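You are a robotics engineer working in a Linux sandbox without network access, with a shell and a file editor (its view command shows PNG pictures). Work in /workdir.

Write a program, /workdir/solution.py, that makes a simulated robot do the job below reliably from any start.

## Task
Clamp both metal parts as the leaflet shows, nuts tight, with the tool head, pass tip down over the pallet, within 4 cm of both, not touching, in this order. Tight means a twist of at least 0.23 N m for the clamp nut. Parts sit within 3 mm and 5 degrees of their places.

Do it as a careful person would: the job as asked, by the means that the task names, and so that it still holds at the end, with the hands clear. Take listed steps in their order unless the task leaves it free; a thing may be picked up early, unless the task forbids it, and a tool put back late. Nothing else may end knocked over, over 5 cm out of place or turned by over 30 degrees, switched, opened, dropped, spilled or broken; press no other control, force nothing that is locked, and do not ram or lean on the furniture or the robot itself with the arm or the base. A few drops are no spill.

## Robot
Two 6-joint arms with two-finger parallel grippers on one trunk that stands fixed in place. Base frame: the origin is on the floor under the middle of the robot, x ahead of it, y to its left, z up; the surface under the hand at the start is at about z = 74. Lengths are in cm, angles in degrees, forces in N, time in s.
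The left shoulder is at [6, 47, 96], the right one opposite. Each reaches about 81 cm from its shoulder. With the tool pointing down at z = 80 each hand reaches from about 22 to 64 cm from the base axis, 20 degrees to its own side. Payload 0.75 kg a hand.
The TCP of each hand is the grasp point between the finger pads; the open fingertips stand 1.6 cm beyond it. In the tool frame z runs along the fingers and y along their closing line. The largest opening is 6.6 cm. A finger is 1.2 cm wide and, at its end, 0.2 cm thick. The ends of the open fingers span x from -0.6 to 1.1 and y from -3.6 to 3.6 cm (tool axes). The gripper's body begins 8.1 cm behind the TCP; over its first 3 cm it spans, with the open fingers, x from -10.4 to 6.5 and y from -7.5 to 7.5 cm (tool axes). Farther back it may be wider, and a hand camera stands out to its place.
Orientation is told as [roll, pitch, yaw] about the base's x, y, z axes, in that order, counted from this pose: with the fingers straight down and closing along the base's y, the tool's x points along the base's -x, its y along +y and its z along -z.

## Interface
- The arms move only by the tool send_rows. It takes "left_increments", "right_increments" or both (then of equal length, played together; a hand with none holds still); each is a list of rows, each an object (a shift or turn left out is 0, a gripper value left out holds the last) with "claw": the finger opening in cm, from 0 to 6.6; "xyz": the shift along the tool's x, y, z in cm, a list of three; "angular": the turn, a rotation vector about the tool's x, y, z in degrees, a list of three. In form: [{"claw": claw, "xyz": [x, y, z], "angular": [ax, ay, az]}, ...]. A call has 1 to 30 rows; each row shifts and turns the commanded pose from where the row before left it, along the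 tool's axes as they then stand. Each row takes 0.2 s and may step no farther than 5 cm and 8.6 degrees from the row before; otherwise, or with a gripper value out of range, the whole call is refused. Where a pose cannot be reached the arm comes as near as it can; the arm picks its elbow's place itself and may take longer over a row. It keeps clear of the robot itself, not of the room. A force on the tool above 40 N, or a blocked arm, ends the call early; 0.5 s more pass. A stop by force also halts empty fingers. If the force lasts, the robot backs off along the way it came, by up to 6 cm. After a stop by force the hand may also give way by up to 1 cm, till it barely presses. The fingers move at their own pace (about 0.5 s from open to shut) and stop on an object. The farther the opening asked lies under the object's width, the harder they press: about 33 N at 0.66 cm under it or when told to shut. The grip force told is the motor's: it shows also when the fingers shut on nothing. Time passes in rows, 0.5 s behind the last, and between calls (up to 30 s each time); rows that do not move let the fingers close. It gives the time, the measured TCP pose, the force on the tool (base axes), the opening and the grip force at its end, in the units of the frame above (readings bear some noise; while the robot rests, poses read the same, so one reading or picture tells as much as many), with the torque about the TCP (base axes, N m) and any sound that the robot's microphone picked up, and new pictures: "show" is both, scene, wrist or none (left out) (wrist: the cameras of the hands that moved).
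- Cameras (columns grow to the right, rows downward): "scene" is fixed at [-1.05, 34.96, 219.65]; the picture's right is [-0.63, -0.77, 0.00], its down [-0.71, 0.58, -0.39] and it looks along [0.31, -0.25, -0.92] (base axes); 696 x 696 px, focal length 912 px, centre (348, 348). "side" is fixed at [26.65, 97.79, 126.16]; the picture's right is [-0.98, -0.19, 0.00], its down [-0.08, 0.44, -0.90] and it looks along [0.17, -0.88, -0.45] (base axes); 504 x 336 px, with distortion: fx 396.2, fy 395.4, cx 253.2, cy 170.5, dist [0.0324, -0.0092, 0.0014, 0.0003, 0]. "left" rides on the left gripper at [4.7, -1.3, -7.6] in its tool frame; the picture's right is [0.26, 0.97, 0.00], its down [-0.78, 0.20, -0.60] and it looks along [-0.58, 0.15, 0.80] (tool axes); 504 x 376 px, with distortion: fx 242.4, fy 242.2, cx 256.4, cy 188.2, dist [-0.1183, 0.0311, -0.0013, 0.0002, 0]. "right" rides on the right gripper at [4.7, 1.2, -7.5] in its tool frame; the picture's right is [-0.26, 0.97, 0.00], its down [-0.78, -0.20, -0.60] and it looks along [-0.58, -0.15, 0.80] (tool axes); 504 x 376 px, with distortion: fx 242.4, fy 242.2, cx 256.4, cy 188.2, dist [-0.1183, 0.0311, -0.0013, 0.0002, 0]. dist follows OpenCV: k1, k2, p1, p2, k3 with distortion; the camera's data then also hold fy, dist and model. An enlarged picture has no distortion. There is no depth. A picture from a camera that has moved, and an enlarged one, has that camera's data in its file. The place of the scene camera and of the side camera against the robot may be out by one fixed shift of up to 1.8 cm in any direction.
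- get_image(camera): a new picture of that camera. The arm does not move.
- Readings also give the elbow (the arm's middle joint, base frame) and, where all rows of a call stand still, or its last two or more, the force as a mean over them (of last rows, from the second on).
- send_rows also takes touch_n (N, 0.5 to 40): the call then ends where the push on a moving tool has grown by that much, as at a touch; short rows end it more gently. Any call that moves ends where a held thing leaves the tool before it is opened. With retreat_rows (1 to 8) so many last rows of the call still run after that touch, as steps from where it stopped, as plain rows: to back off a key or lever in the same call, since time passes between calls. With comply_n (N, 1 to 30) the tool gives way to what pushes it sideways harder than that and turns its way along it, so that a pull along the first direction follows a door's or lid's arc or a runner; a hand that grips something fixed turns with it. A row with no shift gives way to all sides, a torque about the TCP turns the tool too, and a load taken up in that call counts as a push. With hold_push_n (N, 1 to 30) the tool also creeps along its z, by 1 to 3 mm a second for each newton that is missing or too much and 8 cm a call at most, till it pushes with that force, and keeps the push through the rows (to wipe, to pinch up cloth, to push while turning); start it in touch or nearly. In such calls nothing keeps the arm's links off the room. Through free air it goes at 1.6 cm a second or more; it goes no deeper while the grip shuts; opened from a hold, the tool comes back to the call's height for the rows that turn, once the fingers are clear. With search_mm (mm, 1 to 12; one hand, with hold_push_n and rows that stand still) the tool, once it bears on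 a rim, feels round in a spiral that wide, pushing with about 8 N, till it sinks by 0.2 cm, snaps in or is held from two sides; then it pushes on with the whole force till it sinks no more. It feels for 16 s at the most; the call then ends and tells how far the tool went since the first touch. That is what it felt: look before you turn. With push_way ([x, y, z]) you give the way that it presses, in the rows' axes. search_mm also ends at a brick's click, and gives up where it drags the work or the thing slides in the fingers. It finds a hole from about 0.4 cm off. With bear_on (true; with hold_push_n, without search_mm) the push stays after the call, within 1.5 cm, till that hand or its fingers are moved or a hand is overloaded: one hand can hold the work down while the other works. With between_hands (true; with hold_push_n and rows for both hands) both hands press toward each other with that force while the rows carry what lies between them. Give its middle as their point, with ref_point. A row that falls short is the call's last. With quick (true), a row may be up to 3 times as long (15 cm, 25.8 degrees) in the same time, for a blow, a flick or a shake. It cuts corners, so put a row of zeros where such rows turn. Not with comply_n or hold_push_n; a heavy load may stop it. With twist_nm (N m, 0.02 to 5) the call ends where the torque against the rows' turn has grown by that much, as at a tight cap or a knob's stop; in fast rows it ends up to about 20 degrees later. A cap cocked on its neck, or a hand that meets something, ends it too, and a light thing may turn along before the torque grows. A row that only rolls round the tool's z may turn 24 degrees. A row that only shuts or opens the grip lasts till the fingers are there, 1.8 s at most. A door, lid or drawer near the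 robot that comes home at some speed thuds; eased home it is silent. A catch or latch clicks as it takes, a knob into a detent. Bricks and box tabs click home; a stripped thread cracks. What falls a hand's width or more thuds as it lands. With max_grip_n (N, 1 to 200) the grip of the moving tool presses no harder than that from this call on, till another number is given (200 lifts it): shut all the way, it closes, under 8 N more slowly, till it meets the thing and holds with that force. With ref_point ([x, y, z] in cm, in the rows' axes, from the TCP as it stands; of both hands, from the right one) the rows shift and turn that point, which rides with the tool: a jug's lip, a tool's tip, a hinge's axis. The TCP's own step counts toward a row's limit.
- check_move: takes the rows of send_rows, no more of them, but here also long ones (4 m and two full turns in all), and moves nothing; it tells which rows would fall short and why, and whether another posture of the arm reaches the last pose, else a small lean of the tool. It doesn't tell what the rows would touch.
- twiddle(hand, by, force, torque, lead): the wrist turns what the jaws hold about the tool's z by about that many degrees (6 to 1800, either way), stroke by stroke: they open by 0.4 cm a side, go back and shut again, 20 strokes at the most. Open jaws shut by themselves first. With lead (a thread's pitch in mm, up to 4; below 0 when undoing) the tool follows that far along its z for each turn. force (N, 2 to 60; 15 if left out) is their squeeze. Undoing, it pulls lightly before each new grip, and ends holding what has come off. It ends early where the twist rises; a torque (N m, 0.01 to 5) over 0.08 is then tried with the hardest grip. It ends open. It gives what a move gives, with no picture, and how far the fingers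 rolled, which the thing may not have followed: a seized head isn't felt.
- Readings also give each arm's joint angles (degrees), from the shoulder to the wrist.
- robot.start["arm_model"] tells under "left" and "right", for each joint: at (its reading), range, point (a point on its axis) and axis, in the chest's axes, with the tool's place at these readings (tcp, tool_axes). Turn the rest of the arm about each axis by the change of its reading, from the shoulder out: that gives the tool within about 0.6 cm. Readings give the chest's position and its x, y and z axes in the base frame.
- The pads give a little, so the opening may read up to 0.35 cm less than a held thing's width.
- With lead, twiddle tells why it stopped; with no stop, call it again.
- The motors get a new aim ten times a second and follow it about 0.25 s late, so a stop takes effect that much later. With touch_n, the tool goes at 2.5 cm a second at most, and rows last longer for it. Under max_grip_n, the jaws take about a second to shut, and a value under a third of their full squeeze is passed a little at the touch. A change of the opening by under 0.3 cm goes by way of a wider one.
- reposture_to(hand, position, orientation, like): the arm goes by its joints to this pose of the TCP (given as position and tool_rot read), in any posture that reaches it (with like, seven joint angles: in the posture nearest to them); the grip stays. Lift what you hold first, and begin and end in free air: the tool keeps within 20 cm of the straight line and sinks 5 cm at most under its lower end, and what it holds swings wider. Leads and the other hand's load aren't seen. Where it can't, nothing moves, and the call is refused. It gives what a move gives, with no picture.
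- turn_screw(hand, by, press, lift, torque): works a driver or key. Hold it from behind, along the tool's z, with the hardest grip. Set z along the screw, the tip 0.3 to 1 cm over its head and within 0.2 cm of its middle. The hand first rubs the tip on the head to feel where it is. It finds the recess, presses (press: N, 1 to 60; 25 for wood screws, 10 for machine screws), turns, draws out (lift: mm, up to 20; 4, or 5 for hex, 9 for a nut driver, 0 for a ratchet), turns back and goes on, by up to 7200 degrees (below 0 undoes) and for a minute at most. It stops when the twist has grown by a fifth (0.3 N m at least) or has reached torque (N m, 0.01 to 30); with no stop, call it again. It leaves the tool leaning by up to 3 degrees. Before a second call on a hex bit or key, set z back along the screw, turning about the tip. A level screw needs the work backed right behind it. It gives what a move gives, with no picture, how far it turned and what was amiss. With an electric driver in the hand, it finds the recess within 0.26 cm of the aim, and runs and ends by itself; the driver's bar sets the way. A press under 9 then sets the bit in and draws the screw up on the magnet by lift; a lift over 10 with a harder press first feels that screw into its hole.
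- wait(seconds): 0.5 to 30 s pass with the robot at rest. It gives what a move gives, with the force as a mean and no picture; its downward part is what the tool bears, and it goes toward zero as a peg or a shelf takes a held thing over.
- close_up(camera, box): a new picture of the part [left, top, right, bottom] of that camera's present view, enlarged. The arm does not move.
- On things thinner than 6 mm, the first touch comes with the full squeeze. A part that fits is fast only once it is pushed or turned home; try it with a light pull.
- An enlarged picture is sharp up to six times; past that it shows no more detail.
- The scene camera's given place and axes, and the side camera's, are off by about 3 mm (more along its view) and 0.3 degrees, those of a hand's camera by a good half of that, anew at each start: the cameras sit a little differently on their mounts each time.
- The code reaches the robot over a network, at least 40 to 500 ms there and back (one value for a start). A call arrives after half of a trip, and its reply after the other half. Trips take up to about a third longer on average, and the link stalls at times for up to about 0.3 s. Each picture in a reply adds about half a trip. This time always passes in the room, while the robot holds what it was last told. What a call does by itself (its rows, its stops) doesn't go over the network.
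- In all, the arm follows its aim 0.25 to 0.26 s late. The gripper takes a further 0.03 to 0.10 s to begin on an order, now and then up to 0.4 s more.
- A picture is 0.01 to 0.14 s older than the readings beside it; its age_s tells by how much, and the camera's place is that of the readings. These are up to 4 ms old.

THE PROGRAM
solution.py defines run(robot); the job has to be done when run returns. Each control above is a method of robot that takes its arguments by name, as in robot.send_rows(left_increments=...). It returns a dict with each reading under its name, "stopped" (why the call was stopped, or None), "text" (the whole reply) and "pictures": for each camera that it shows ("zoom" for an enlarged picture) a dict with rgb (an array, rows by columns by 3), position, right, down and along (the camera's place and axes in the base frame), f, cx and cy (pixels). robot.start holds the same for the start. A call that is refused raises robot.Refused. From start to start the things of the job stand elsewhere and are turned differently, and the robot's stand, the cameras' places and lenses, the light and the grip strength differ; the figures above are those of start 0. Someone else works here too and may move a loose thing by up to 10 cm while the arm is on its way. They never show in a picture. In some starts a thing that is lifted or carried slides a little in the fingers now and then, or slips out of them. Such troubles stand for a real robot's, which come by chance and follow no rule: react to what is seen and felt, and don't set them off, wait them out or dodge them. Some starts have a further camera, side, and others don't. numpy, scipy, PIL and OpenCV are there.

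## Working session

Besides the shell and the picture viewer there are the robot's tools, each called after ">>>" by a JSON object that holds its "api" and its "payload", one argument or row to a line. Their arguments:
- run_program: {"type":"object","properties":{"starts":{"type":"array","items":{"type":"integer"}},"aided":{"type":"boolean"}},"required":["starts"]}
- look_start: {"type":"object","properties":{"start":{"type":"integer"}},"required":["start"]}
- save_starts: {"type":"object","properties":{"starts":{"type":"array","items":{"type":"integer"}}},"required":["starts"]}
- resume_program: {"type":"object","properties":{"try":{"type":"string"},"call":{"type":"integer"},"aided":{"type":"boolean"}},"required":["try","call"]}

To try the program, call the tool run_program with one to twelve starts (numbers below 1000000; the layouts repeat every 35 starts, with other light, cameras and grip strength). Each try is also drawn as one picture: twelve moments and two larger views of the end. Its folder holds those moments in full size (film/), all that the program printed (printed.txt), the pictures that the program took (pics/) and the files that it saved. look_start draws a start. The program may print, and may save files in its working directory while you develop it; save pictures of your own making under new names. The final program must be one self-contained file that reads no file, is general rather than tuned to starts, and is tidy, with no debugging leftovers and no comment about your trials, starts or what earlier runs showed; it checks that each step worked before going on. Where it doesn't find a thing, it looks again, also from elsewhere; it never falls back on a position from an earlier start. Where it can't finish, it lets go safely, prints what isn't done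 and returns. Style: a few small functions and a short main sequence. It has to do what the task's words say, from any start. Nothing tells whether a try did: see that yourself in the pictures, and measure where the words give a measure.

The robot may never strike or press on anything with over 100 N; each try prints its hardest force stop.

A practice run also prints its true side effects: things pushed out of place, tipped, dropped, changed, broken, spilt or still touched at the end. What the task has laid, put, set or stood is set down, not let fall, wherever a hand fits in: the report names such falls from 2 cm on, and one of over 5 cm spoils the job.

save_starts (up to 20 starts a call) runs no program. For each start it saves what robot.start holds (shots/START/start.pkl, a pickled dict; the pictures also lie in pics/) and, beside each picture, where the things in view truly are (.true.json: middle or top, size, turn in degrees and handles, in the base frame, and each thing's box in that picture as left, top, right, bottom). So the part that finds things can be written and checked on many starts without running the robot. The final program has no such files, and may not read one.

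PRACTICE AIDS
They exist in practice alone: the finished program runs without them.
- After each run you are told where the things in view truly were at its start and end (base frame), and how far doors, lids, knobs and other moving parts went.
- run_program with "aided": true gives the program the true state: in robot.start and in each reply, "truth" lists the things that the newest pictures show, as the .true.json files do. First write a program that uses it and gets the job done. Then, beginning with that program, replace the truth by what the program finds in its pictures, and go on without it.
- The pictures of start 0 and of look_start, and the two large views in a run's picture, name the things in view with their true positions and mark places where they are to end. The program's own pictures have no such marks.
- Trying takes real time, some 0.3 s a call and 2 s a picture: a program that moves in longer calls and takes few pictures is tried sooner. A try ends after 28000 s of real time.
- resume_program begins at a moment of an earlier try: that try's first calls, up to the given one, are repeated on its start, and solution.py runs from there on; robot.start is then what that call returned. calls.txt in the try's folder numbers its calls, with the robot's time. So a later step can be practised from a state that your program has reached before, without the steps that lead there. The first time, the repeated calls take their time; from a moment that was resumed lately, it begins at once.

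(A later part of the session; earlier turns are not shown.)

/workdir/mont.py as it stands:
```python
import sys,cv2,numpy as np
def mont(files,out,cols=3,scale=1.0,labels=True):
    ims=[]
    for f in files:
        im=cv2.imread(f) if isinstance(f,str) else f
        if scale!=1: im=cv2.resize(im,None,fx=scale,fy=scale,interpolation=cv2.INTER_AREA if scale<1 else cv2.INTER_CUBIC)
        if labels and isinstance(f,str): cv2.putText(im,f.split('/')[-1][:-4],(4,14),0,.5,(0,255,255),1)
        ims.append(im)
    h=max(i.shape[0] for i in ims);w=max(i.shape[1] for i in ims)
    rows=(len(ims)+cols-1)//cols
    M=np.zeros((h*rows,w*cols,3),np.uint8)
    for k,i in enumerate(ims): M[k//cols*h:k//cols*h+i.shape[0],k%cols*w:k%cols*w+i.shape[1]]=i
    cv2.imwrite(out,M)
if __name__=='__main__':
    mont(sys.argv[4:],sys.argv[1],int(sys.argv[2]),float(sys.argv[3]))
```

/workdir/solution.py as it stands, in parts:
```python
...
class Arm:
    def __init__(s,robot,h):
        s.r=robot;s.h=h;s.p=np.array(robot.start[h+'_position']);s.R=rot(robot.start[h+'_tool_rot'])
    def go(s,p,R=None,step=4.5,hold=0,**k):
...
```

View /workdir/view/a.png

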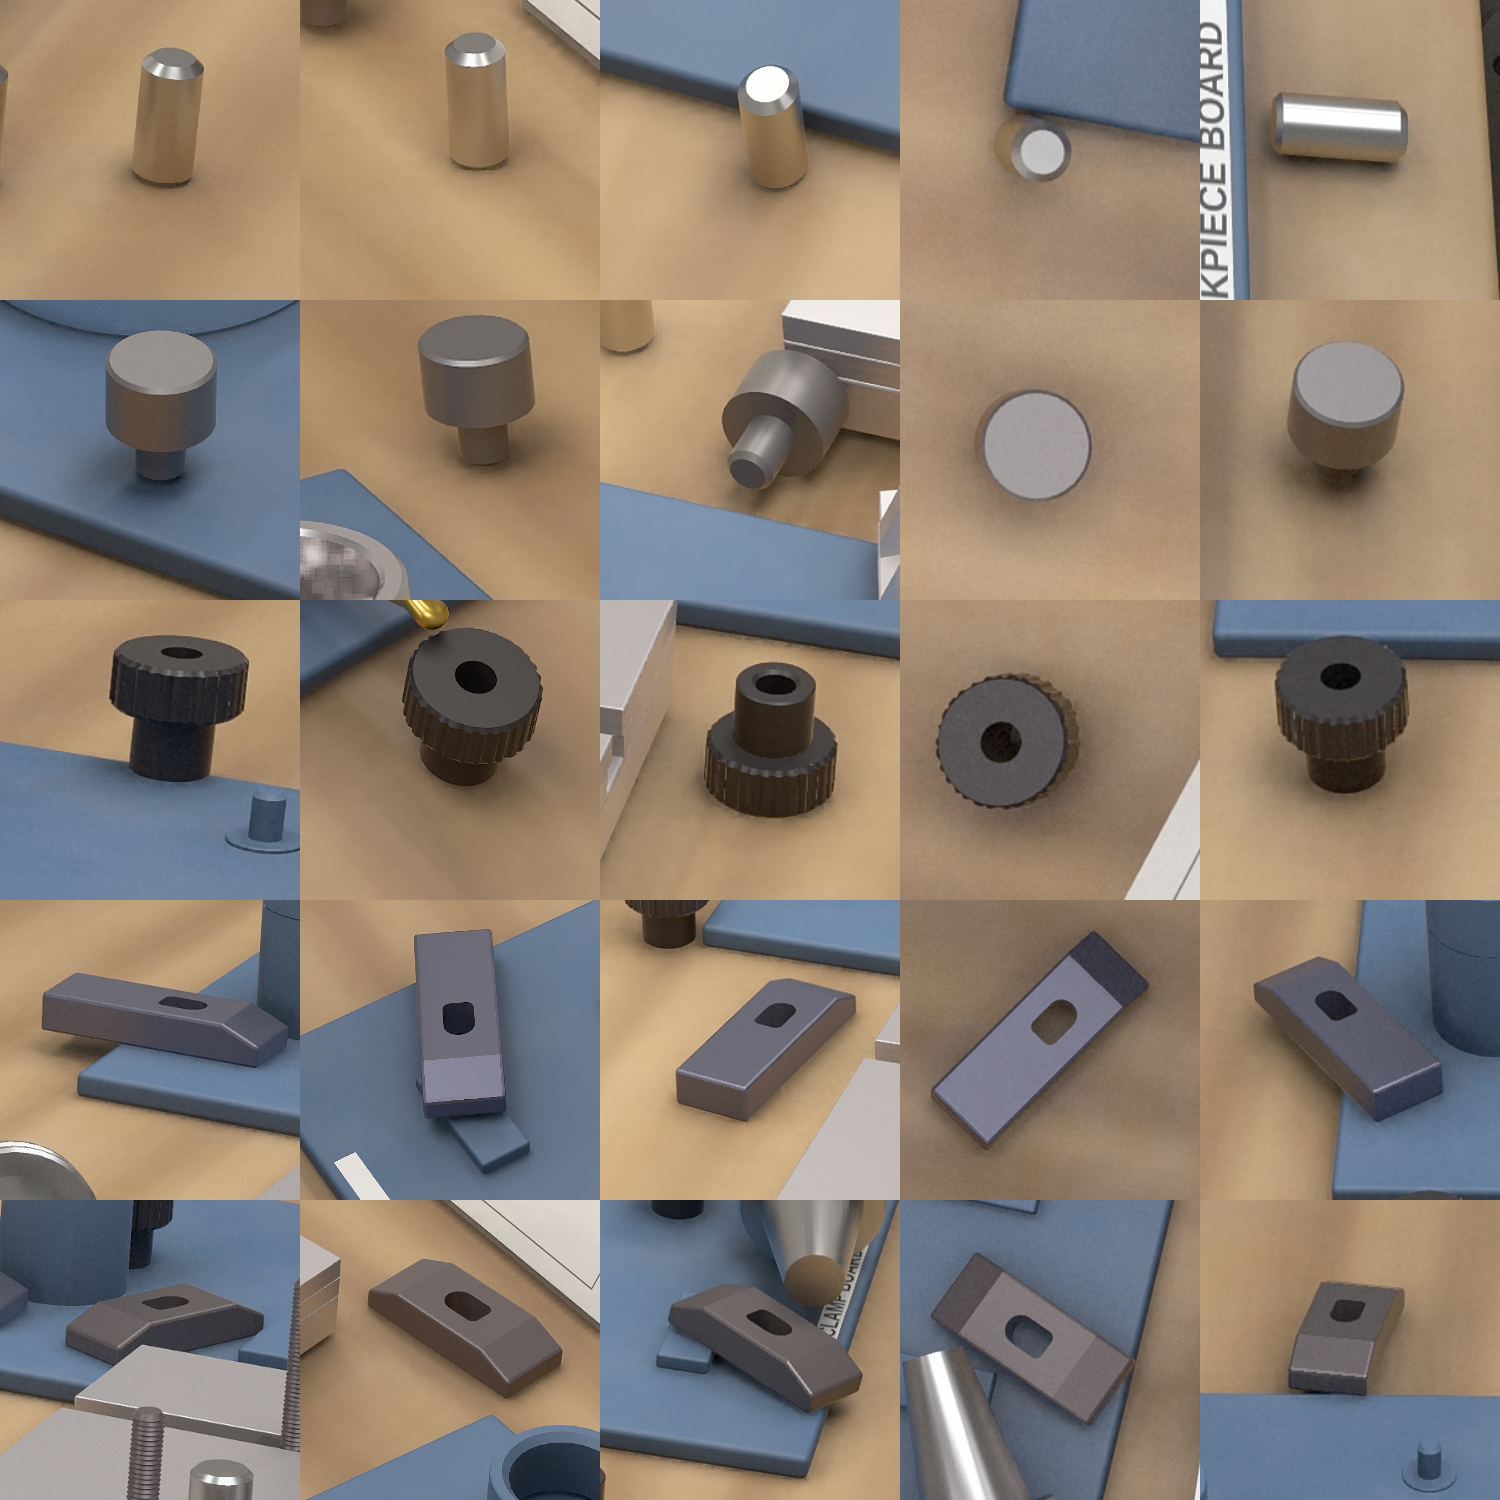

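```bash
cd /workdir; cat > /tmp/a.py <<'E'
import pickle,cv2,numpy as np
from mont import mont
Z={s:pickle.load(open(f'runs/004_start{s}/zoom.pkl','rb')) for s in (10,16,5,14,17,9)}
def crop(p,t,half,n=190):
    d=np.array(t['centre'])-p['position'];z=d@p['along'];u=p['cx']+p['f']*d@p['right']/z;v=p['cy']+p['f']*d@p['down']/z
    r=half*p['f']/z
    M=np.array([[n/r,0,n-u*n/r],[0,n/r,n-v*n/r]])
    im=cv2.warpAffine(p['rgb'][:,:,::-1],M,(2*n,2*n),flags=cv2.INTER_AREA)
    return im
ims=[]
for k,h in (('tread',7.5),('hub',5.5),('tool',8)):
    for s in (10,5,14,9):
        t,p=[(t,p) for n,t,p in Z[s] if k in n][0]
        ims.append(crop(p,t,h))
for s,i in ((10,0),(10,2),(17,0),(17,2)):
    ims.append(cv2.resize([p for n,t,p in Z[s] if 'pallet' in n][i]['rgb'][:,:,::-1],(380,380),interpolation=cv2.INTER_AREA))
mont(ims,'view/a.png',4)
E
python3 - < /tmp/a.py
```

```text
(no output)
```

View /workdir/view/a.png

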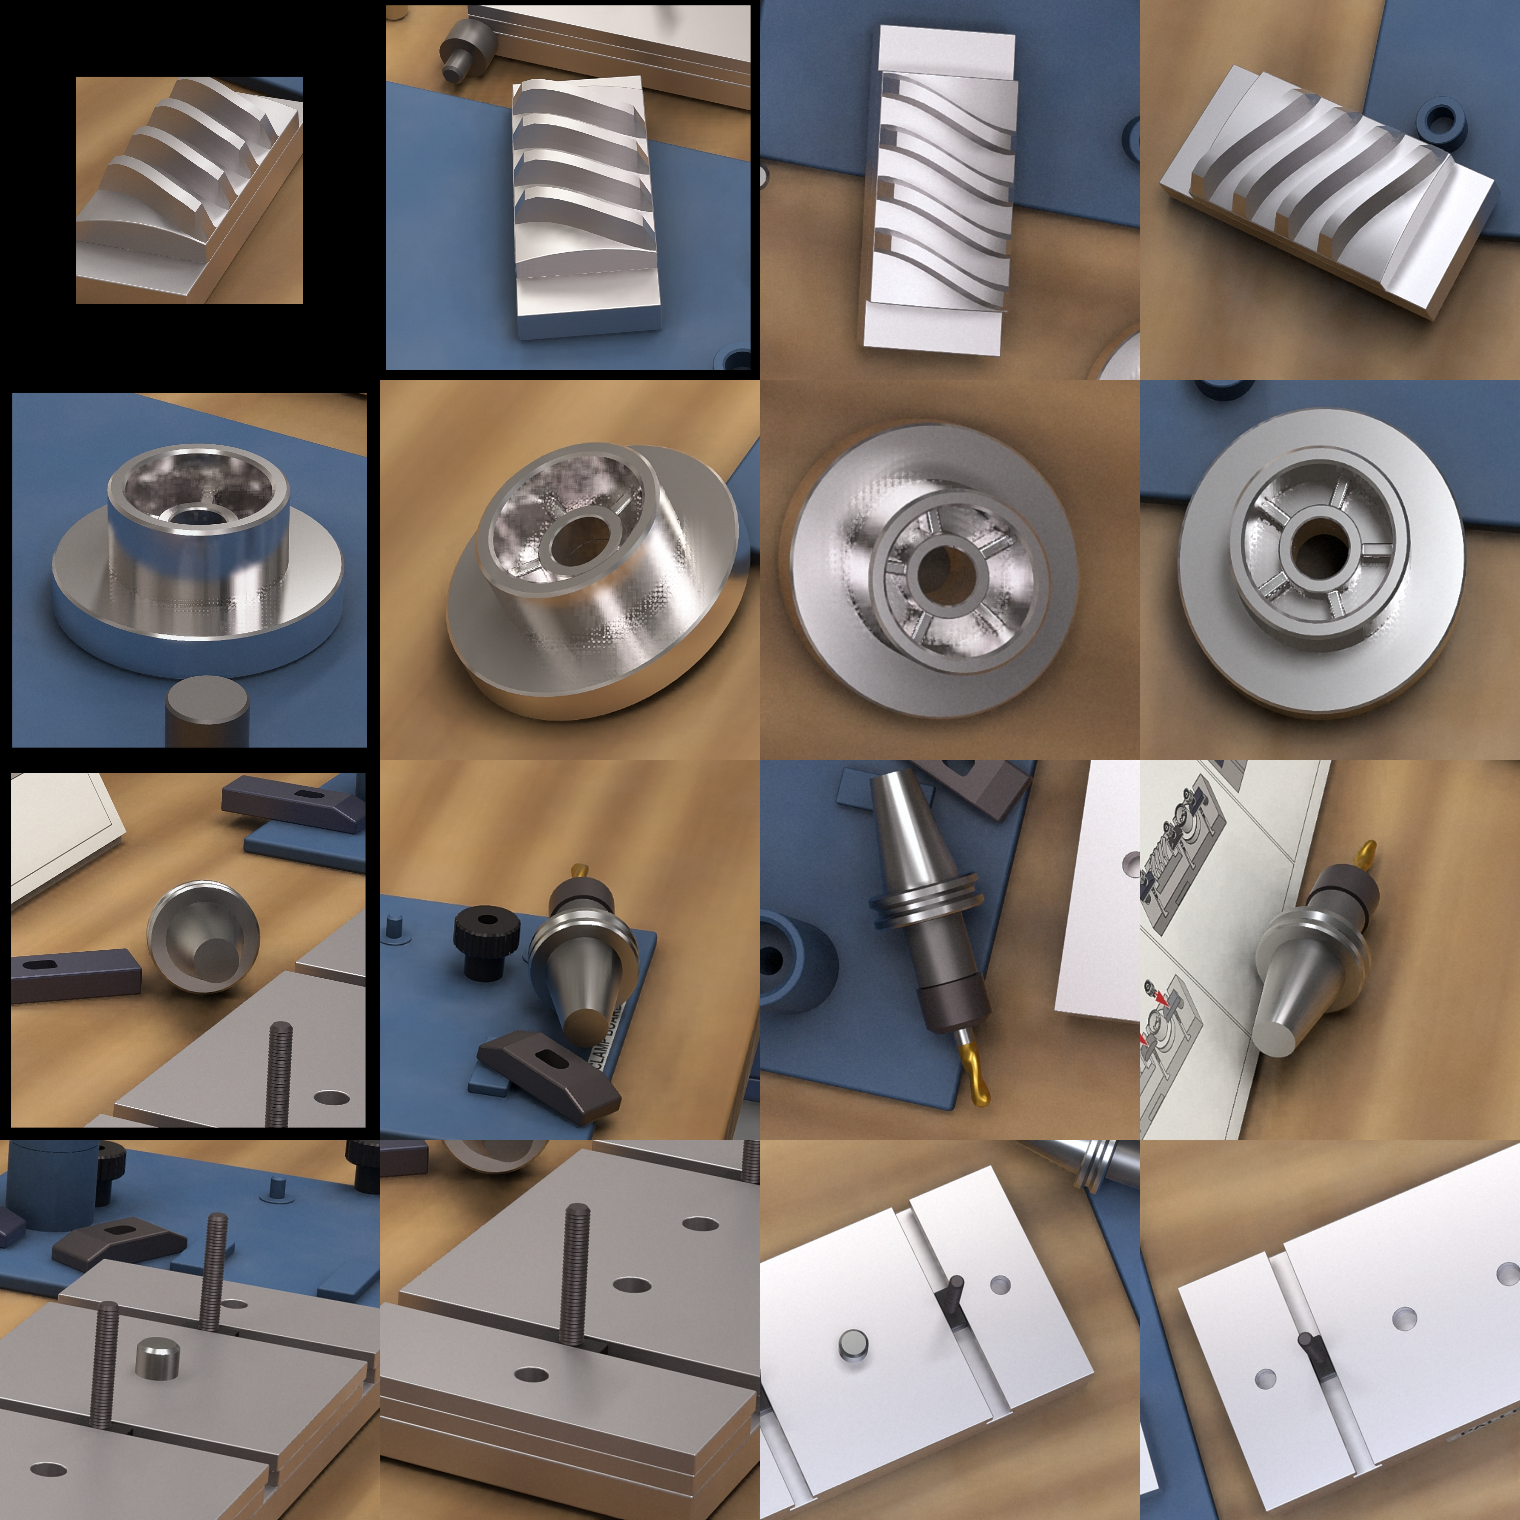

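```bash
cd /workdir; cat > dev.py <<'E'
import pickle,cv2,numpy as np
from mont import mont
from scipy.spatial.transform import Rotation as Rot
def proj(p,X):
    d=np.asarray(X)-p['position'];z=d@p['along']
    return np.stack([p['cx']-.5+p['f']*(d@p['right'])/z,p['cy']-.5+p['f']*(d@p['down'])/z],-1)
def rectify(p,o,ex,ey,xr,yr,res):
    xs=np.arange(xr[0],xr[1],res);ys=np.arange(yr[1],yr[0],-res)
    X=np.asarray(o)+xs[None,:,None]*ex+ys[:,None,None]*ey
    uv=proj(p,X).astype(np.float32)
    return cv2.remap(p['rgb'][:,:,::-1],uv[...,0],uv[...,1],cv2.INTER_LINEAR)
def grid(im,xr,yr,res,step=1):
    im=im.copy()
    for x in np.arange(np.ceil(xr[0]),xr[1],step):
        u=int(round((x-xr[0])/res));cv2.line(im,(u,0),(u,10),(0,0,255),1);cv2.putText(im,f'{x:g}',(u-6,22),0,.35,(0,0,255),1)
    for y in np.arange(np.ceil(yr[0]),yr[1],step):
        v=int(round((yr[1]-y)/res));cv2.line(im,(0,v),(10,v),(0,0,255),1);cv2.putText(im,f'{y:g}',(12,v+4),0,.35,(0,0,255),1)
    return im
E
cat > /tmp/a.py <<'E'
from dev import *
Z={s:pickle.load(open(f'runs/004_start{s}/zoom.pkl','rb')) for s in (14,17,10)}
out=[]
for s in (17,14):
    P=[(t,p) for n,t,p in Z[s] if 'pallet' in n];t=P[0][0]
    a=np.radians(t['yaw']);ex=np.array([np.cos(a),np.sin(a),0]);ey=np.array([-ex[1],ex[0],0])
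    o=np.array(t['centre']);o[2]=76.6
    ims=[rectify(p,o,ex,ey,(-22,22),(-8.5,8.5),.03) for t,p in P]
    im=np.max(ims,0)
    out.append(grid(im,(-22,22),(-8.5,8.5),.03))
    g=cv2.GaussianBlur(im.min(2),(0,0),1)
    m=(g>190).astype(np.uint8)
    cs,hi=cv2.findContours(m,cv2.RETR_CCOMP,cv2.CHAIN_APPROX_NONE)
    for c in cs:
        if cv2.contourArea(c)>300:
            r=cv2.minAreaRect(c);print(s,round(r[0][0]*.03-22,2),round(8.5-r[0][1]*.03,2),(np.array(r[1])*.03).round(2),round(r[2],1))
mont(out,'view/a.png',1)
E
python3 - < /tmp/a.py
```

```text
17 13.32 -5.46 [1.53 1.11] 90.0
17 -13.7 -4.15 [1.48 4.6 ] 8.3
17 1.85 -4.01 [4.56 1.5 ] 90.0
17 -17.19 0.43 [13.14  5.01] 90.0
17 -17.18 0.44 [1.21 1.19] 45.0
17 -6.09 0.47 [13.13 16.95] 89.8
17 -9.14 0.46 [1.38 1.38] 45.0
17 -3.05 0.49 [1.38 1.38] 45.0
17 8.27 0.52 [13.14 11.58] 90.0
17 7.82 0.45 [1.75 2.47] 24.0
17 16.76 0.56 [13.12  5.02] 89.9
17 16.75 0.56 [1.21 1.19] 45.0
14 13.98 -5.42 [0.45 2.16] 0.0
14 17.25 -4.08 [5.31 4.89] 90.0
14 2.42 -3.95 [5.1  0.78] 90.0
14 -13.35 -3.92 [5.1  0.69] 90.0
14 8.46 -0.37 [1.23 1.23] 90.0
14 -16.48 -2.97 [4.92 7.47] 0.0
14 -16.49 -0.22 [1.29 1.27] 45.0
14 -5.49 -2.2 [14.82  9.05] 0.1
14 -2.46 -0.24 [1.46 1.44] 45.0
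14 -8.51 -0.24 [1.44 1.46] 45.0
14 8.36 -2.06 [ 9.36 10.56] 90.0
```

View /workdir/view/a.png

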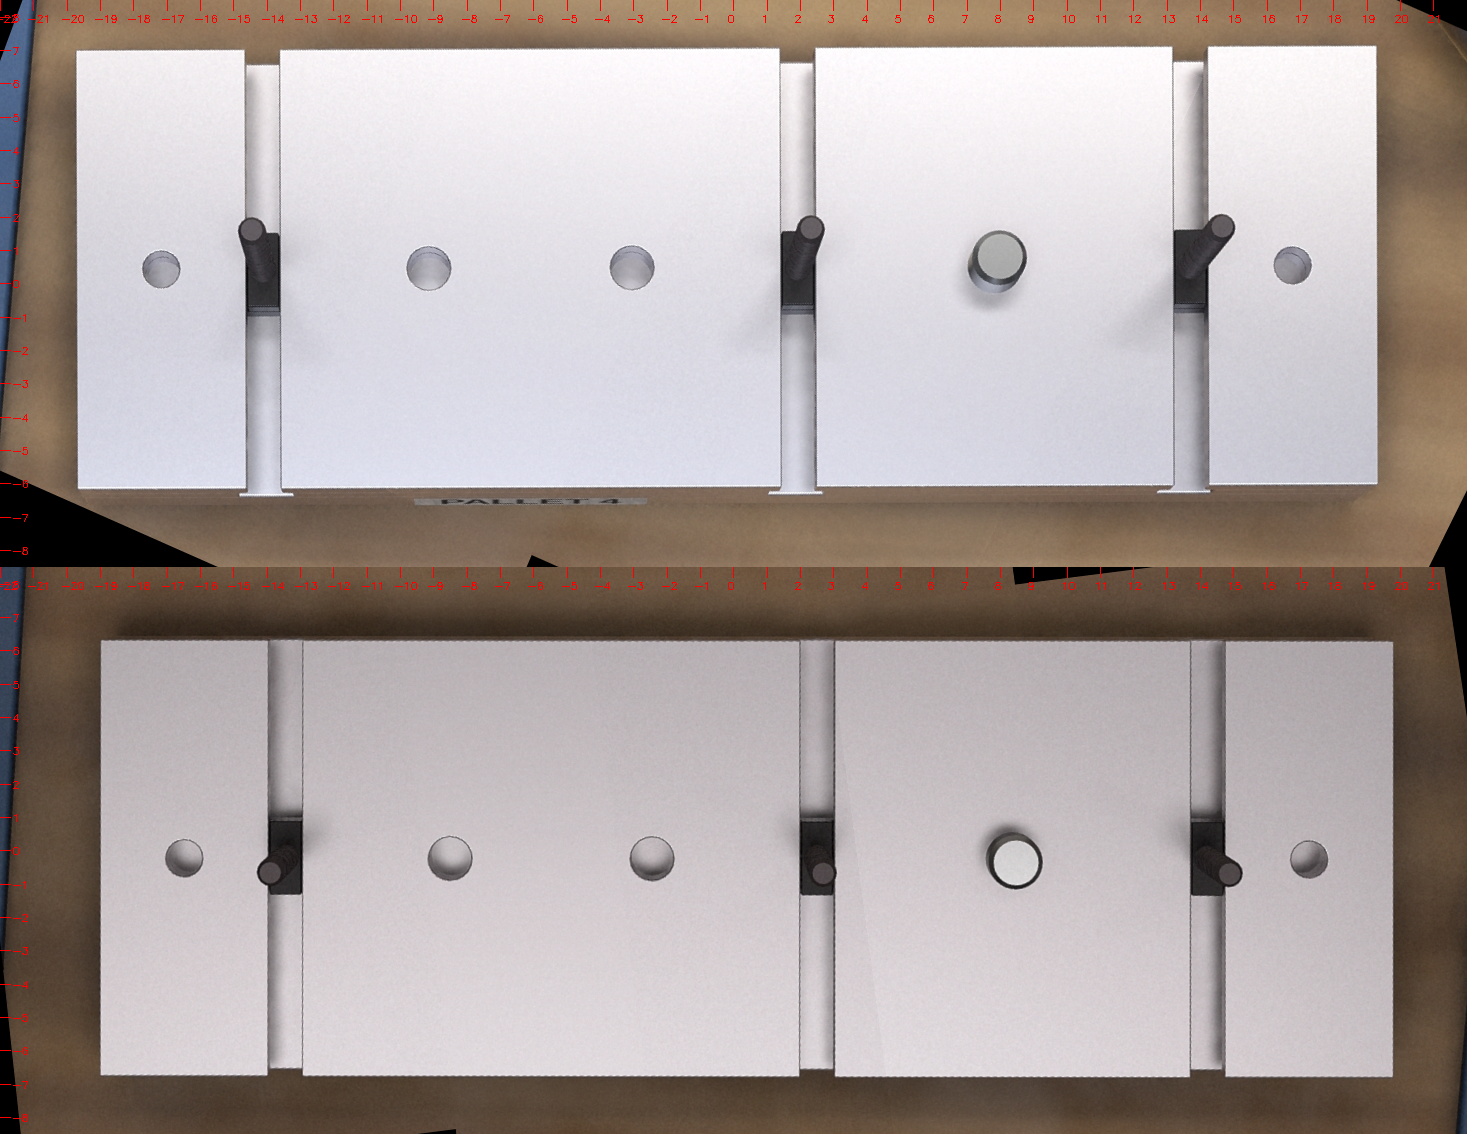

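```bash
cd /workdir
mkdir -p src; cat > src/a_geometry.py <<'E'
"""Set up a machining pallet as its leaflet shows, then pass the tool head over it.

The hand cameras do all the measuring: drawn models of the pallet and the parts are fitted to the edges in
their pictures. Lengths are in cm, angles in degrees, and a pose is a 4 x 4 matrix.
"""
import itertools
from dataclasses import dataclass, field

import cv2
import numpy as np
from scipy.spatial import ConvexHull
from scipy.spatial.transform import Rotation

cv2.setNumThreads(1)
TABLE = 74.0
UP = np.array([0.0, 0.0, 1.0])


class Failed(Exception):
    """A step did not work."""


# ---------------------------------------------------------------- poses

def pose(position=(0, 0, 0), rotation=None):
    matrix = np.eye(4)
    matrix[:3, 3] = position
    if rotation is not None:
        matrix[:3, :3] = rotation
    return matrix


def shift(x=0.0, y=0.0, z=0.0):
    return pose((x, y, z))


def turn(x=0.0, y=0.0, z=0.0):
    """The pose that turns by this rotation vector."""
    return pose(rotation=cv2.Rodrigues(np.radians([float(x), float(y), float(z)]))[0])


def turn_of(matrix):
    return np.degrees(Rotation.from_matrix(matrix[:3, :3]).as_rotvec())


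def inverse(matrix):
    return pose(-matrix[:3, :3].T @ matrix[:3, 3], matrix[:3, :3].T)


def apply(matrix, points):
    return np.asarray(points, float) @ matrix[:3, :3].T + matrix[:3, 3]


def about(pivot, motion):
    """The motion (three shifts, three turns) taken about a pivot."""
    return pose(pivot + motion[:3]) @ turn(*motion[3:]) @ pose(-pivot)


def unit(vectors):
    vectors = np.asarray(vectors, float)
    return vectors / np.maximum(np.linalg.norm(vectors, axis=-1, keepdims=True), 1e-9)


def angle(a, b):
    return np.degrees(np.arccos(np.clip(unit(a) @ unit(b), -1, 1)))


def heading(vector):
    return np.degrees(np.arctan2(vector[1], vector[0]))


def wrap(degrees):
    return (degrees + 180) % 360 - 180


def distance(a, b):
    return np.linalg.norm(a[:3, 3] - b[:3, 3])
E
cat > src/b_shape.py <<'E'


# ---------------------------------------------------------------- shapes

class Shape:
    """A rigid thing, made of convex solids, with the edges that a camera can see on it."""

    def __init__(self, spacing=0.25):
        self.spacing = spacing
        self.points, self.tangents = np.zeros((0, 3)), np.zeros((0, 3))
        self.cones, self.solids, self.corners = [], [], []

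    def _edge(self, points, tangents):
        self.points = np.vstack([self.points, points])
        self.tangents = np.vstack([self.tangents, np.broadcast_to(unit(tangents), points.shape)])
        return self

    def line(self, *corners, closed=False):
        corners = np.array(corners + corners[:closed], float)
        for a, b in zip(corners, corners[1:]):
            count = max(1, round(np.linalg.norm(b - a) / self.spacing))
            self._edge(a + (b - a) * ((np.arange(count) + 0.5) / count)[:, None], b - a)
        return self

    def ring(self, radius, z, x=0.0):
        a = np.linspace(0, 2 * np.pi, max(14, round(2 * np.pi * radius / self.spacing)), endpoint=False)
        return self._edge(np.c_[x + radius * np.cos(a), radius * np.sin(a), z + 0 * a],
                          np.c_[-np.sin(a), np.cos(a), 0 * a])

    def solid(self, corners):
        corners = np.array(corners, float)
        self.corners.append(corners)
        self.solids.append(np.unique(ConvexHull(corners).equations.round(4), axis=0))
        return self

    def box(self, xs, ys, zs):
        return self.solid(list(itertools.product(xs, ys, zs)))

    def cone(self, r0, z0, r1, z1, x=0.0, outline=True):
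        a = np.linspace(0, 2 * np.pi, 16, endpoint=False)
        if outline:
            self.cones.append((r0, z0, r1, z1, x))
        return self.solid(np.vstack([np.c_[x + r * np.cos(a), r * np.sin(a), z + 0 * a]
                                     for r, z in ((r0, z0), (r1, z1))]))

    def hides(self, points, eye, margin=-0.02):
        """Which of the points the shape hides from the eye."""
        hidden = np.zeros(len(points), bool)
        for planes in self.solids:
            start = points @ planes[:, :3].T + planes[:, 3] - margin
            rate = (planes[:, :3] @ eye + planes[:, 3] - margin) - start
            with np.errstate(divide='ignore', invalid='ignore'):
                at = -start / rate
            enters = np.where(rate < 0, at, 0).max(1, initial=0)
            leaves = np.where(rate >= 0, at, 1).min(1, initial=1)
            hidden |= enters < leaves
        return hidden

    def gap(self, points):
        """About how far each point lies outside the shape."""
        return np.min([(points @ planes[:, :3].T + planes[:, 3]).max(1) for planes in self.solids], axis=0)

    def edges(self, eye):
        """Points and directions of the edges and outlines that show from the eye."""
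        points, tangents = [self.points], [self.tangents]
        for r0, z0, r1, z1, x in self.cones:
            dx, dy, dz = eye - (x, 0, z0)
            cosine = (r0 + (r1 - r0) / (z1 - z0) * dz) / max(np.hypot(dx, dy), 1e-6)
            if abs(cosine) < 1:
                count = max(2, round((z1 - z0) / self.spacing))
                for a in np.arctan2(dy, dx) + np.arccos(cosine) * np.array([-1, 1]):
                    low, high = (np.array([x + r * np.cos(a), r * np.sin(a), z]) for r, z in ((r0, z0), (r1, z1)))
                    points.append(low + (high - low) * ((np.arange(count) + 0.5) / count)[:, None])
                    tangents.append(np.tile(unit(high - low), (count, 1)))
        points, tangents = np.vstack(points), np.vstack(tangents)
        shown = ~self.hides(points, eye)
        return points[shown], tangents[shown]
E
cat > src/d_view.py <<'E'


# ---------------------------------------------------------------- pictures and fitting

class View:
    """A picture without distortion, where its camera stood, and the things that stood in the way."""

    def __init__(self, picture, camera, blockers=()):
        self.camera, self.blockers = camera, list(blockers)
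        self.f, self.centre = picture['f'], np.array([picture['cx'], picture['cy']]) - 0.5
        self.rgb = picture['rgb']
        self.size = np.array(self.rgb.shape[1::-1])
        light = np.log(self.rgb.astype(np.float32) + 14)
        red, green, blue = cv2.split(light)
        self.tones = cv2.GaussianBlur(cv2.merge([(red + green + blue) / 3, red - blue, green - (red + blue) / 2]),
                                      (0, 0), 0.7)

    @property
    def eye(self):
        return self.camera[:3, 3]

    def project(self, points):
        local = apply(inverse(self.camera), points)
        return self.centre + self.f * local[..., :2] / np.maximum(local[..., 2:], 1e-3)

    def on_level(self, pixels, z):
        """Where the rays through these pixels come down to the height z."""
        flat = (np.asarray(pixels, float) - self.centre) / self.f
        rays = np.concatenate([flat, np.ones_like(flat[..., :1])], -1) @ self.camera[:3, :3].T
        return self.eye + rays * (z - self.eye[2]) / np.minimum(rays[..., 2:], -1e-3)

    def sample(self, image, pixels):
        grid = np.ascontiguousarray(pixels, np.float32).reshape(len(pixels), -1, 2)
        values = cv2.remap(image, grid, None, cv2.INTER_LINEAR, borderMode=cv2.BORDER_REPLICATE)
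        return values.reshape(pixels.shape[:-1] + image.shape[2:])

    def sees(self, points):
        pixels = self.project(points)
        seen = ((pixels > 2) & (pixels < self.size - 3)).all(1)
        for shape, place, margin in self.blockers:
            back = inverse(place)
            seen[seen] = ~shape.hides(apply(back, points[seen]), apply(back, self.eye), margin)
        return seen

    def edges(self, shape, place):
        """The shape's edge points that show here: in the shape's frame, as pixels, and their normals."""
        points, tangents = shape.edges(apply(inverse(place), self.eye))
        seen = self.sees(apply(place, points))
        points, tangents = points[seen], tangents[seen]
        pixels = self.project(apply(place, points))
        along = unit(self.project(apply(place, points + 0.01 * tangents)) - pixels)
        return points, pixels, along[:, ::-1] * (1, -1)

    def steps(self, pixels, normals, reach):
        """How clearly an edge lies across each normal, at whole pixels from -reach to reach along it."""
        offsets = np.arange(-reach - 1, reach + 2)[None, :, None]
        line = pixels[:, None] + offsets * normals[:, None]
        side = (normals[:, ::-1] * (1.2, -1.2))[:, None]
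        left, middle, right = (self.sample(self.tones, line + k * side) for k in (-1, 0, 1))
        mean = (left + middle + right) / 3
        across = np.linalg.norm(mean[:, 2:] - mean[:, :-2], axis=2) / 2
        lengthwise = np.linalg.norm((right - left)[:, 1:-1], axis=2) / 2.4
        return across * across ** 2 / (across ** 2 + 2 * lengthwise ** 2 + 1e-9)

    def nearest_edges(self, pixels, normals, reach):
        """For each normal: the offset of the likeliest edge on it, and how clear that edge is (0 to 1)."""
        steps = self.steps(pixels, normals, int(reach) + 2)
        before, here, after = steps[:, :-2], steps[:, 1:-1], steps[:, 2:]
        offsets = np.arange(here.shape[1]) - here.shape[1] // 2
        offsets = offsets + 0.5 * (after - before) / np.maximum(2 * here - before - after, 1e-6)
        clear = np.where((here >= before) & (here > after), here ** 2 / (here ** 2 + FAINT ** 2), 0)
        best = np.argmax(clear * here ** 0.3 * np.exp(-(offsets / reach) ** 2), axis=1)
        rows = np.arange(len(best))
        return np.clip(offsets[rows, best], -reach - 2, reach + 2), clear[rows, best]


FAINT = 0.025


def camera_of(picture):
    axes = np.column_stack([picture['right'], picture['down'], picture['along']])
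    return pose(picture['position'], Rotation.from_matrix(axes).as_matrix())


@dataclass
class Fit:
    """A shape's fitted pose, the share of its edge points that found an edge, and their number."""
    place: np.ndarray
    support: float
    count: int
    information: np.ndarray = None


def fit(shape, place, views, spread, pivot=None, reaches=(8, 6, 4, 3, 2, 2, 1.5, 1.5)):
    """Move the shape till its edges lie on those in the views.

    spread tells how far it may be off: three shifts and three turns about the pivot, in base axes.
    """
    pivot = place[:3, 3] if pivot is None else pivot
    prior = np.diag(1 / np.asarray(spread, float) ** 2)
    motion, information = np.zeros(6), np.zeros((6, 6))
    for reach in reaches:
        moved = about(pivot, motion) @ place
        rows = [edge_rows(shape, moved, view, pivot + motion[:3], reach) for view in views]
        slopes, offsets, clear = (np.concatenate(part) for part in zip(*rows))
        if len(offsets) < 6:
            return Fit(place, 0.0, len(offsets), information)
        step = np.zeros(6)
        trust = min(1.0, 60 / len(offsets)) / (0.25 * reach) ** 2
        for _ in range(4):
            weights = trust * clear / (1 + ((offsets - slopes @ step) / (0.5 * reach)) ** 2) ** 2
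            information = (slopes.T * weights) @ slopes
            step = np.linalg.solve(information + prior, slopes.T @ (weights * offsets) - prior @ motion)
        motion += step
    support = np.mean(clear * np.exp(-((offsets - slopes @ step) / 1.2) ** 2))
    return Fit(about(pivot, motion) @ place, support, len(offsets), information)


def edge_rows(shape, place, view, pivot, reach):
    """For each edge point: how a motion shifts it along its normal, how far off its edge is, and how clear."""
    points, pixels, normals = view.edges(shape, place)
    if not len(points):
        return np.zeros((0, 6)), np.zeros(0), np.zeros(0)
    points = apply(place, points)
    depth = (points - view.eye) @ view.camera[:3, 2]
    slant = -(normals * (pixels - view.centre)).sum(1) / view.f
    pull = np.c_[normals, slant] @ view.camera[:3, :3].T * (view.f / depth)[:, None]
    return (np.c_[pull, np.radians(np.cross(points - pivot, pull))], *view.nearest_edges(pixels, normals, reach))


def best_shifts(shape, place, view, reach, count=1):
    """The shifts in the picture, up to reach pixels, that lay the shape's edges best on the picture's."""
    _, pixels, normals = view.edges(shape, place)
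    if len(pixels) < 6:
        return []
    keep = slice(None, None, max(1, len(pixels) // 200))
    pixels, normals = pixels[keep], normals[keep]
    stride = max(1.0, reach / 16)
    smooth = cv2.GaussianBlur(view.tones, (0, 0), 0.7 * stride)
    slope_x, slope_y = (cv2.Sobel(smooth, cv2.CV_32F, *order, scale=stride / 8) for order in ((1, 0), (0, 1)))
    line = np.arange(-reach, reach + 0.1, stride)
    shifts = np.stack(np.meshgrid(line, line), -1).reshape(-1, 2)
    spots = pixels[:, None] + shifts
    gx, gy = view.sample(slope_x, spots), view.sample(slope_y, spots)
    across = ((gx * normals[:, None, :1] + gy * normals[:, None, 1:]) ** 2).sum(2)
    total = (gx ** 2 + gy ** 2).sum(2)
    score = ((2 * across - total) / (total + (1.5 * FAINT) ** 2)).mean(0).reshape(len(line), -1).astype(np.float32)
    peaks = np.flatnonzero(score == cv2.dilate(score, np.ones((5, 5))))
    return [(score.flat[k], shifts[k]) for k in peaks[np.argsort(-score.flat[peaks])][:count]]
E
cat > /tmp/a.py <<'E'
from dev import *
for f in ('a_geometry','b_shape','d_view'): exec(open(f'src/{f}.py').read())
def pallet(H=2.8,ph=1.2,sr=.39):
    s=Shape(.5)
    for x0,x1 in ((-19.2,-14.22),(-13.18,1.58),(2.62,13.18),(14.22,19.2)):
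        s.box((x0,x1),(-6.5,6.5),(0,H)).line((x0,-6.5,H),(x1,-6.5,H),(x1,6.5,H),(x0,6.5,H),closed=True)
    for x,r in((-16.7,.55),(16.7,.55),(-8.8,.65),(-2.8,.65)): s.ring(r,H,x)
    for x in(-13.7,2.1,13.7): s.cone(sr,H,sr,7.5,x)
    s.cone(.8,H,.8,H+ph-.15,7.9).ring(.65,H+ph,7.9)
    return s
def draw(v,items,k=1):
    im=cv2.resize(v.rgb[:,:,::-1],None,fx=k,fy=k,interpolation=cv2.INTER_CUBIC)
    for sh,pl in items:
        for p in v.edges(sh,pl)[1]: cv2.circle(im,tuple(int(round(c)) for c in ((p+.5)*k-.5)*16),10,(0,255,0),-1,cv2.LINE_AA,4)
    return im
P=pallet();ims=[];res={}
for s in (10,16,17,5):
    st,log=pickle.load(open(f'runs/004_start{s}/cal.pkl','rb'))
    t=st['truth'][0];T=pose([*t['centre'][:2],74])@turn(z=t['yaw'])
    for i,(h,p,R,o) in enumerate(log):
        pic=o['pictures']['zoom'];v=View(pic,camera_of(pic));cam0=v.camera.copy()
        best=None
        for rz in (-4,0,4):
            v.camera=cam0@turn(z=rz)
            for sc,d in best_shifts(P,T,v,32,1):
                c=cam0@turn(z=rz)@turn(*np.degrees([d[1]/v.f,-d[0]/v.f]))
                v.camera=c
                f=fit(P,T,[v],[2,2,2,5,5,5],np.array(o[h+'_position']),reaches=(12,10,8,6,4,3,2,2,1.5,1.5))
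                if best is None or f.support>best[0].support: best=(f,c)
        if best is None: continue
        f,c=best;cam=T@inverse(f.place)@c;v.camera=cam
        corr=cam@inverse(cam0);tcp=np.array(o[h+'_position'])
        res[s,i]=(h,cam0,cam,f.support,o)
        if s in(10,16):print(s,h,i,'sup %.2f %d'%(f.support,f.count),'dp',(apply(corr,tcp)-tcp).round(2),'dR',turn_of(corr).round(1),o[h+'_joint angles'])
        if s==10 and i in(0,2,5,10,19,25): ims.append(draw(v,[(P,T)]))
mont(ims,'view/a.png',3)
pickle.dump(res,open('/tmp/res.pkl','wb'))
E
time python3 - < /tmp/a.py
```

```text
10 left 0 sup 0.67 471 dp [ 0.03  0.17 -0.45] dR [ 0.4 -0.2  1.2] [50.9, 12.9, 0.0, 80.4, -0.2, 86.2, 0.2]
10 left 1 sup 0.55 465 dp [-0.02  0.01 -0.26] dR [ 0.8 -0.5  1.3] [48.3, 34.9, 0.0, 50.2, 0.1, 109.3, -0.1]
10 left 2 sup 0.88 454 dp [-0.08  0.12 -0.11] dR [ 1.  -0.5  1.1] [45.0, 34.2, 0.0, 63.4, 0.2, 103.9, -39.6]
10 left 3 sup 0.40 177 dp [ 0.26 -1.44  0.24] dR [5.4 0.1 1.1] [44.8, 33.8, 0.0, 63.8, 0.3, 103.6, 39.7]
10 left 4 sup 0.49 448 dp [-0.03  0.11 -0.16] dR [ 0.7 -0.   1.1] [46.6, 30.7, 0.0, 78.8, 0.0, 72.1, 0.3]
10 left 5 sup 0.88 456 dp [-0.08  0.27 -0.14] dR [ 0.7 -0.   1.1] [46.5, 30.6, 0.0, 78.8, 0.3, 71.8, -50.1]
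10 left 6 sup 0.72 188 dp [ 0.06  0.05 -0.18] dR [ 0.8 -0.2  1.1] [46.4, 30.5, 0.0, 78.8, 0.3, 71.9, 49.6]
10 left 7 sup 0.77 137 dp [ 0.51  0.16 -0.07] dR [0.4 1.3 1.6] [46.4, 30.4, 0.0, 78.9, 0.3, 71.9, 99.6]
10 left 8 sup 0.87 122 dp [ 0.29  0.28 -0.19] dR [1.1 0.3 1. ] [46.3, 30.3, 0.0, 78.9, 0.3, 71.8, 175.0]
10 left 9 sup 0.88 122 dp [ 0.31  0.3  -0.2 ] dR [1.  0.3 1. ] [46.1, 30.3, 0.0, 78.9, 0.8, 71.8, 175.2]
10 left 10 sup 0.93 27 dp [ 0.04  0.27 -0.09] dR [ 1.1 -1.1  1. ] [43.8, 31.9, 0.0, 72.8, -2.1, 89.5, 171.4]
10 left 11 sup 0.78 441 dp [ 0.31  0.16 -0.21] dR [ 0.5 -0.   1.3] [57.5, 44.8, 0.0, 33.3, -1.8, 81.6, 173.3]
10 left 12 sup 0.86 436 dp [ 0.29  0.27 -0.24] dR [0.3 0.  1.4] [56.4, 51.1, 0.0, 17.7, -1.5, 90.7, 161.2]
10 left 13 sup 0.82 337 dp [ 0.29  0.25 -0.21] dR [ 0.6 -0.1  1.2] [53.7, 37.3, 0.0, 55.9, 0.3, 72.2, 175.1]
10 left 14 sup 0.82 345 dp [ 0.28  0.24 -0.21] dR [ 0.6 -0.   1.2] [53.7, 35.6, 0.0, 56.8, 0.7, 72.0, 175.5]
10 right 15 sup 0.78 470 dp [0.02 0.32 0.1 ] dR [ 1.5 -0.2 -0.1] [50.9, 12.6, 0.0, 80.9, -0.4, 86.8, 0.0]
10 right 16 sup 0.67 471 dp [-0.12  0.32 -0.14] dR [ 1.6 -0.7 -0.3] [47.9, 34.2, 0.0, 50.4, -0.4, 109.6, 0.7]
10 right 17 sup 0.82 465 dp [-0.27  0.33 -0.1 ] dR [ 1.2 -0.9 -0.4] [44.6, 32.4, 0.0, 63.0, 0.3, 103.1, -37.3]
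10 right 18 sup 0.62 333 dp [-0.07  0.45 -0.28] dR [ 1.3 -1.4 -0.2] [44.7, 32.4, 0.0, 63.8, -0.1, 103.9, 39.7]
10 right 19 sup 0.63 433 dp [-0.18  0.44  0.11] dR [ 1.4 -0.5 -0.2] [46.6, 31.0, 0.0, 78.3, -0.2, 72.4, 0.1]
10 right 20 sup 0.79 367 dp [-0.31  0.26  0.04] dR [ 1.3 -0.8 -0.2] [43.9, 30.8, 0.0, 78.7, -0.5, 71.8, -45.0]
10 right 21 sup 0.72 347 dp [-0.12  0.53  0.04] dR [ 1.2 -1.4 -0.2] [46.5, 30.7, 0.0, 78.8, -0.2, 72.0, 49.8]
10 right 22 sup 0.74 269 dp [0.03 0.47 0.06] dR [ 0.9 -1.5 -0.2] [46.5, 30.6, 0.0, 79.0, -0.1, 72.2, 100.0]
10 right 23 sup 0.68 257 dp [0.1  0.14 0.08] dR [ 0.7 -1.  -0.2] [46.4, 30.5, 0.0, 78.9, 0.0, 72.1, 175.2]
10 right 24 sup 0.68 258 dp [0.11 0.14 0.09] dR [ 0.7 -1.  -0.2] [46.0, 30.5, 0.0, 78.9, 0.8, 72.2, 175.2]
10 right 25 sup 0.81 170 dp [ 0.19  0.06 -0.05] dR [ 1.1 -1.  -0.1] [43.8, 32.2, 0.0, 73.1, -2.5, 89.3, 171.2]
10 right 26 sup 0.66 294 dp [0.17 0.13 0.08] dR [ 0.8 -0.7 -0.2] [49.2, 34.1, 0.0, 61.6, -1.6, 86.1, 172.6]
10 right 27 sup 0.80 300 dp [ 0.25  0.31 -0.08] dR [ 0.6 -0.9 -0.3] [45.2, 48.8, 0.0, 24.6, -1.0, 107.1, 131.8]
10 right 28 sup 0.82 191 dp [ 0.22  0.11 -0.06] dR [ 0.4 -1.1 -0.1] [32.3, 32.1, 0.0, 72.8, -4.0, 86.1, 162.9]
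10 right 29 sup 0.83 292 dp [ 0.15  0.11 -0.03] dR [ 0.4 -1.1 -0.2] [36.5, 25.3, 0.0, 65.1, -1.0, 92.0, 172.0]
16 left 0 sup 0.92 475 dp [ 0.53  0.12 -0.15] dR [ 3.8 -3.  -1.1] [47.8, 16.7, 0.0, 74.9, 0.2, 88.1, -0.7]
16 left 1 sup 0.87 472 dp [ 0.31 -0.05 -0.13] dR [ 4.  -3.  -0.2] [45.9, 41.1, 0.0, 39.8, 0.2, 114.0, -0.2]
16 left 2 sup 0.86 465 dp [ 0.52 -0.05 -0.06] dR [ 4.2 -2.7 -1.3] [42.4, 39.0, 0.0, 55.6, 0.3, 107.2, -39.9]
16 left 3 sup 0.67 304 dp [ 0.34  0.1  -0.01] dR [ 4.3 -3.  -1.4] [42.4, 38.9, 0.0, 55.6, 0.5, 107.2, 39.5]
16 left 4 sup 0.76 444 dp [ 0.41  0.11 -0.14] dR [ 3.9 -2.7 -2.2] [44.1, 34.8, 0.0, 71.8, 0.1, 75.4, 0.1]
16 left 5 sup 0.82 382 dp [ 0.44 -0.01 -0.1 ] dR [ 3.9 -2.5 -2.2] [44.2, 34.6, 0.0, 72.3, 0.4, 74.8, -49.6]
16 left 6 sup 0.69 357 dp [ 0.27  0.13 -0.17] dR [ 4.2 -2.9 -2.2] [44.2, 34.5, 0.0, 72.2, 0.4, 75.0, 49.4]
16 left 7 sup 0.89 234 dp [ 0.17  0.11 -0.14] dR [ 4.2 -2.7 -2.2] [44.2, 34.4, 0.0, 72.2, 0.5, 75.1, 99.3]
16 left 8 sup 0.83 193 dp [ 0.16 -0.03 -0.08] dR [ 3.8 -2.5 -2.1] [44.2, 34.3, 0.0, 72.2, 0.4, 74.7, 175.4]
16 left 9 sup 0.84 191 dp [ 0.19 -0.06 -0.11] dR [ 3.9 -2.4 -2.1] [43.9, 34.3, 0.0, 72.3, 0.9, 74.7, 175.4]
16 left 10 sup 0.96 131 dp [ 0.25 -0.01  0.07] dR [ 4.  -2.5 -1.7] [41.6, 36.4, 0.0, 65.1, -2.1, 92.8, 171.3]
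16 left 11 sup 0.77 461 dp [-0.38  0.16 -0.56] dR [ 3.3 -2.9  0.9] [55.5, 54.6, 0.0, 15.1, -2.0, 91.6, 173.4]
16 left 12 sup 0.77 459 dp [-0.37  0.12 -0.54] dR [ 3.3 -2.9  0.8] [55.5, 56.4, 0.0, 12.3, -2.0, 92.9, 172.3]
16 left 13 sup 0.76 440 dp [-0.11 -0.21 -0.36] dR [ 3.6 -3.1 -0.1] [55.1, 48.9, 0.0, 31.6, -1.3, 83.3, 175.3]
16 left 14 sup 0.76 445 dp [-0.06 -0.19 -0.37] dR [ 3.6 -3.1 -0.2] [55.0, 46.6, 0.0, 34.4, -0.8, 82.3, 175.2]
16 right 15 sup 0.69 467 dp [-0.09  0.07 -0.2 ] dR [-0.3 -0.1  0.5] [47.9, 15.9, 0.0, 75.9, 0.0, 87.7, -0.3]
16 right 16 sup 0.60 469 dp [-0.12  0.04 -0.18] dR [-0.2 -0.1  0.4] [45.7, 39.9, 0.0, 40.7, 0.2, 113.9, -1.2]
16 right 17 sup 0.88 471 dp [-0.1   0.   -0.12] dR [-0.3 -0.1  0.5] [41.4, 35.9, 0.0, 54.1, 0.7, 107.0, -36.3]
16 right 18 sup 0.40 214 dp [-0.1   0.12 -0.28] dR [-0.  -0.2  0.6] [42.2, 36.9, 0.0, 55.4, 0.3, 107.2, 39.4]
16 right 19 sup 0.56 439 dp [-0.16  0.08 -0.19] dR [-0.4 -0.2  0.6] [42.8, 33.5, 0.0, 71.1, -0.3, 74.9, 1.4]
16 right 20 sup 0.83 468 dp [-0.14 -0.01 -0.17] dR [-0.4 -0.2  0.7] [41.1, 33.4, 0.0, 71.7, -0.2, 74.4, -32.0]
16 right 21 sup 0.77 169 dp [-0.09  0.23 -0.26] dR [-0.3 -0.2  0.6] [41.2, 33.4, 0.0, 71.7, -0.2, 74.4, 68.2]
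16 right 22 sup 0.92 97 dp [ 0.02  0.23 -0.28] dR [-0.5 -0.7  0.9] [41.2, 33.4, 0.0, 71.8, -0.2, 74.4, 118.3]
16 right 23 sup 0.96 72 dp [ 0.34  0.18 -0.18] dR [-0.7  0.4  0.7] [41.2, 33.4, 0.0, 71.8, 0.0, 74.4, 175.2]
16 right 24 sup 0.97 72 dp [ 0.32  0.17 -0.17] dR [-0.7  0.3  0.7] [41.2, 33.4, 0.0, 71.7, 0.0, 74.4, 175.2]
16 right 26 sup 0.95 80 dp [ 0.54 -0.11 -0.19] dR [0.3 0.8 0.4] [43.8, 37.9, 0.0, 55.6, -1.7, 89.3, 172.0]
16 right 27 sup 0.86 124 dp [-0.03  0.31 -0.22] dR [-0.7 -0.7  0.4] [41.2, 57.1, 0.0, 13.7, -2.0, 112.7, 141.0]
16 right 28 sup 0.99 7 dp [ 0.2  -0.02  0.08] dR [-0.7 -0.4  0.9] [28.1, 32.8, 0.0, 74.4, -3.4, 86.2, 172.5]
16 right 29 sup 0.99 23 dp [-0.14 -0.25 -0.69] dR [ 0.8 -0.7  0.4] [29.6, 28.9, 0.0, 72.8, -2.4, 87.9, 175.4]
real	0m15.321s
user	0m13.669s
sys	0m1.602s
```

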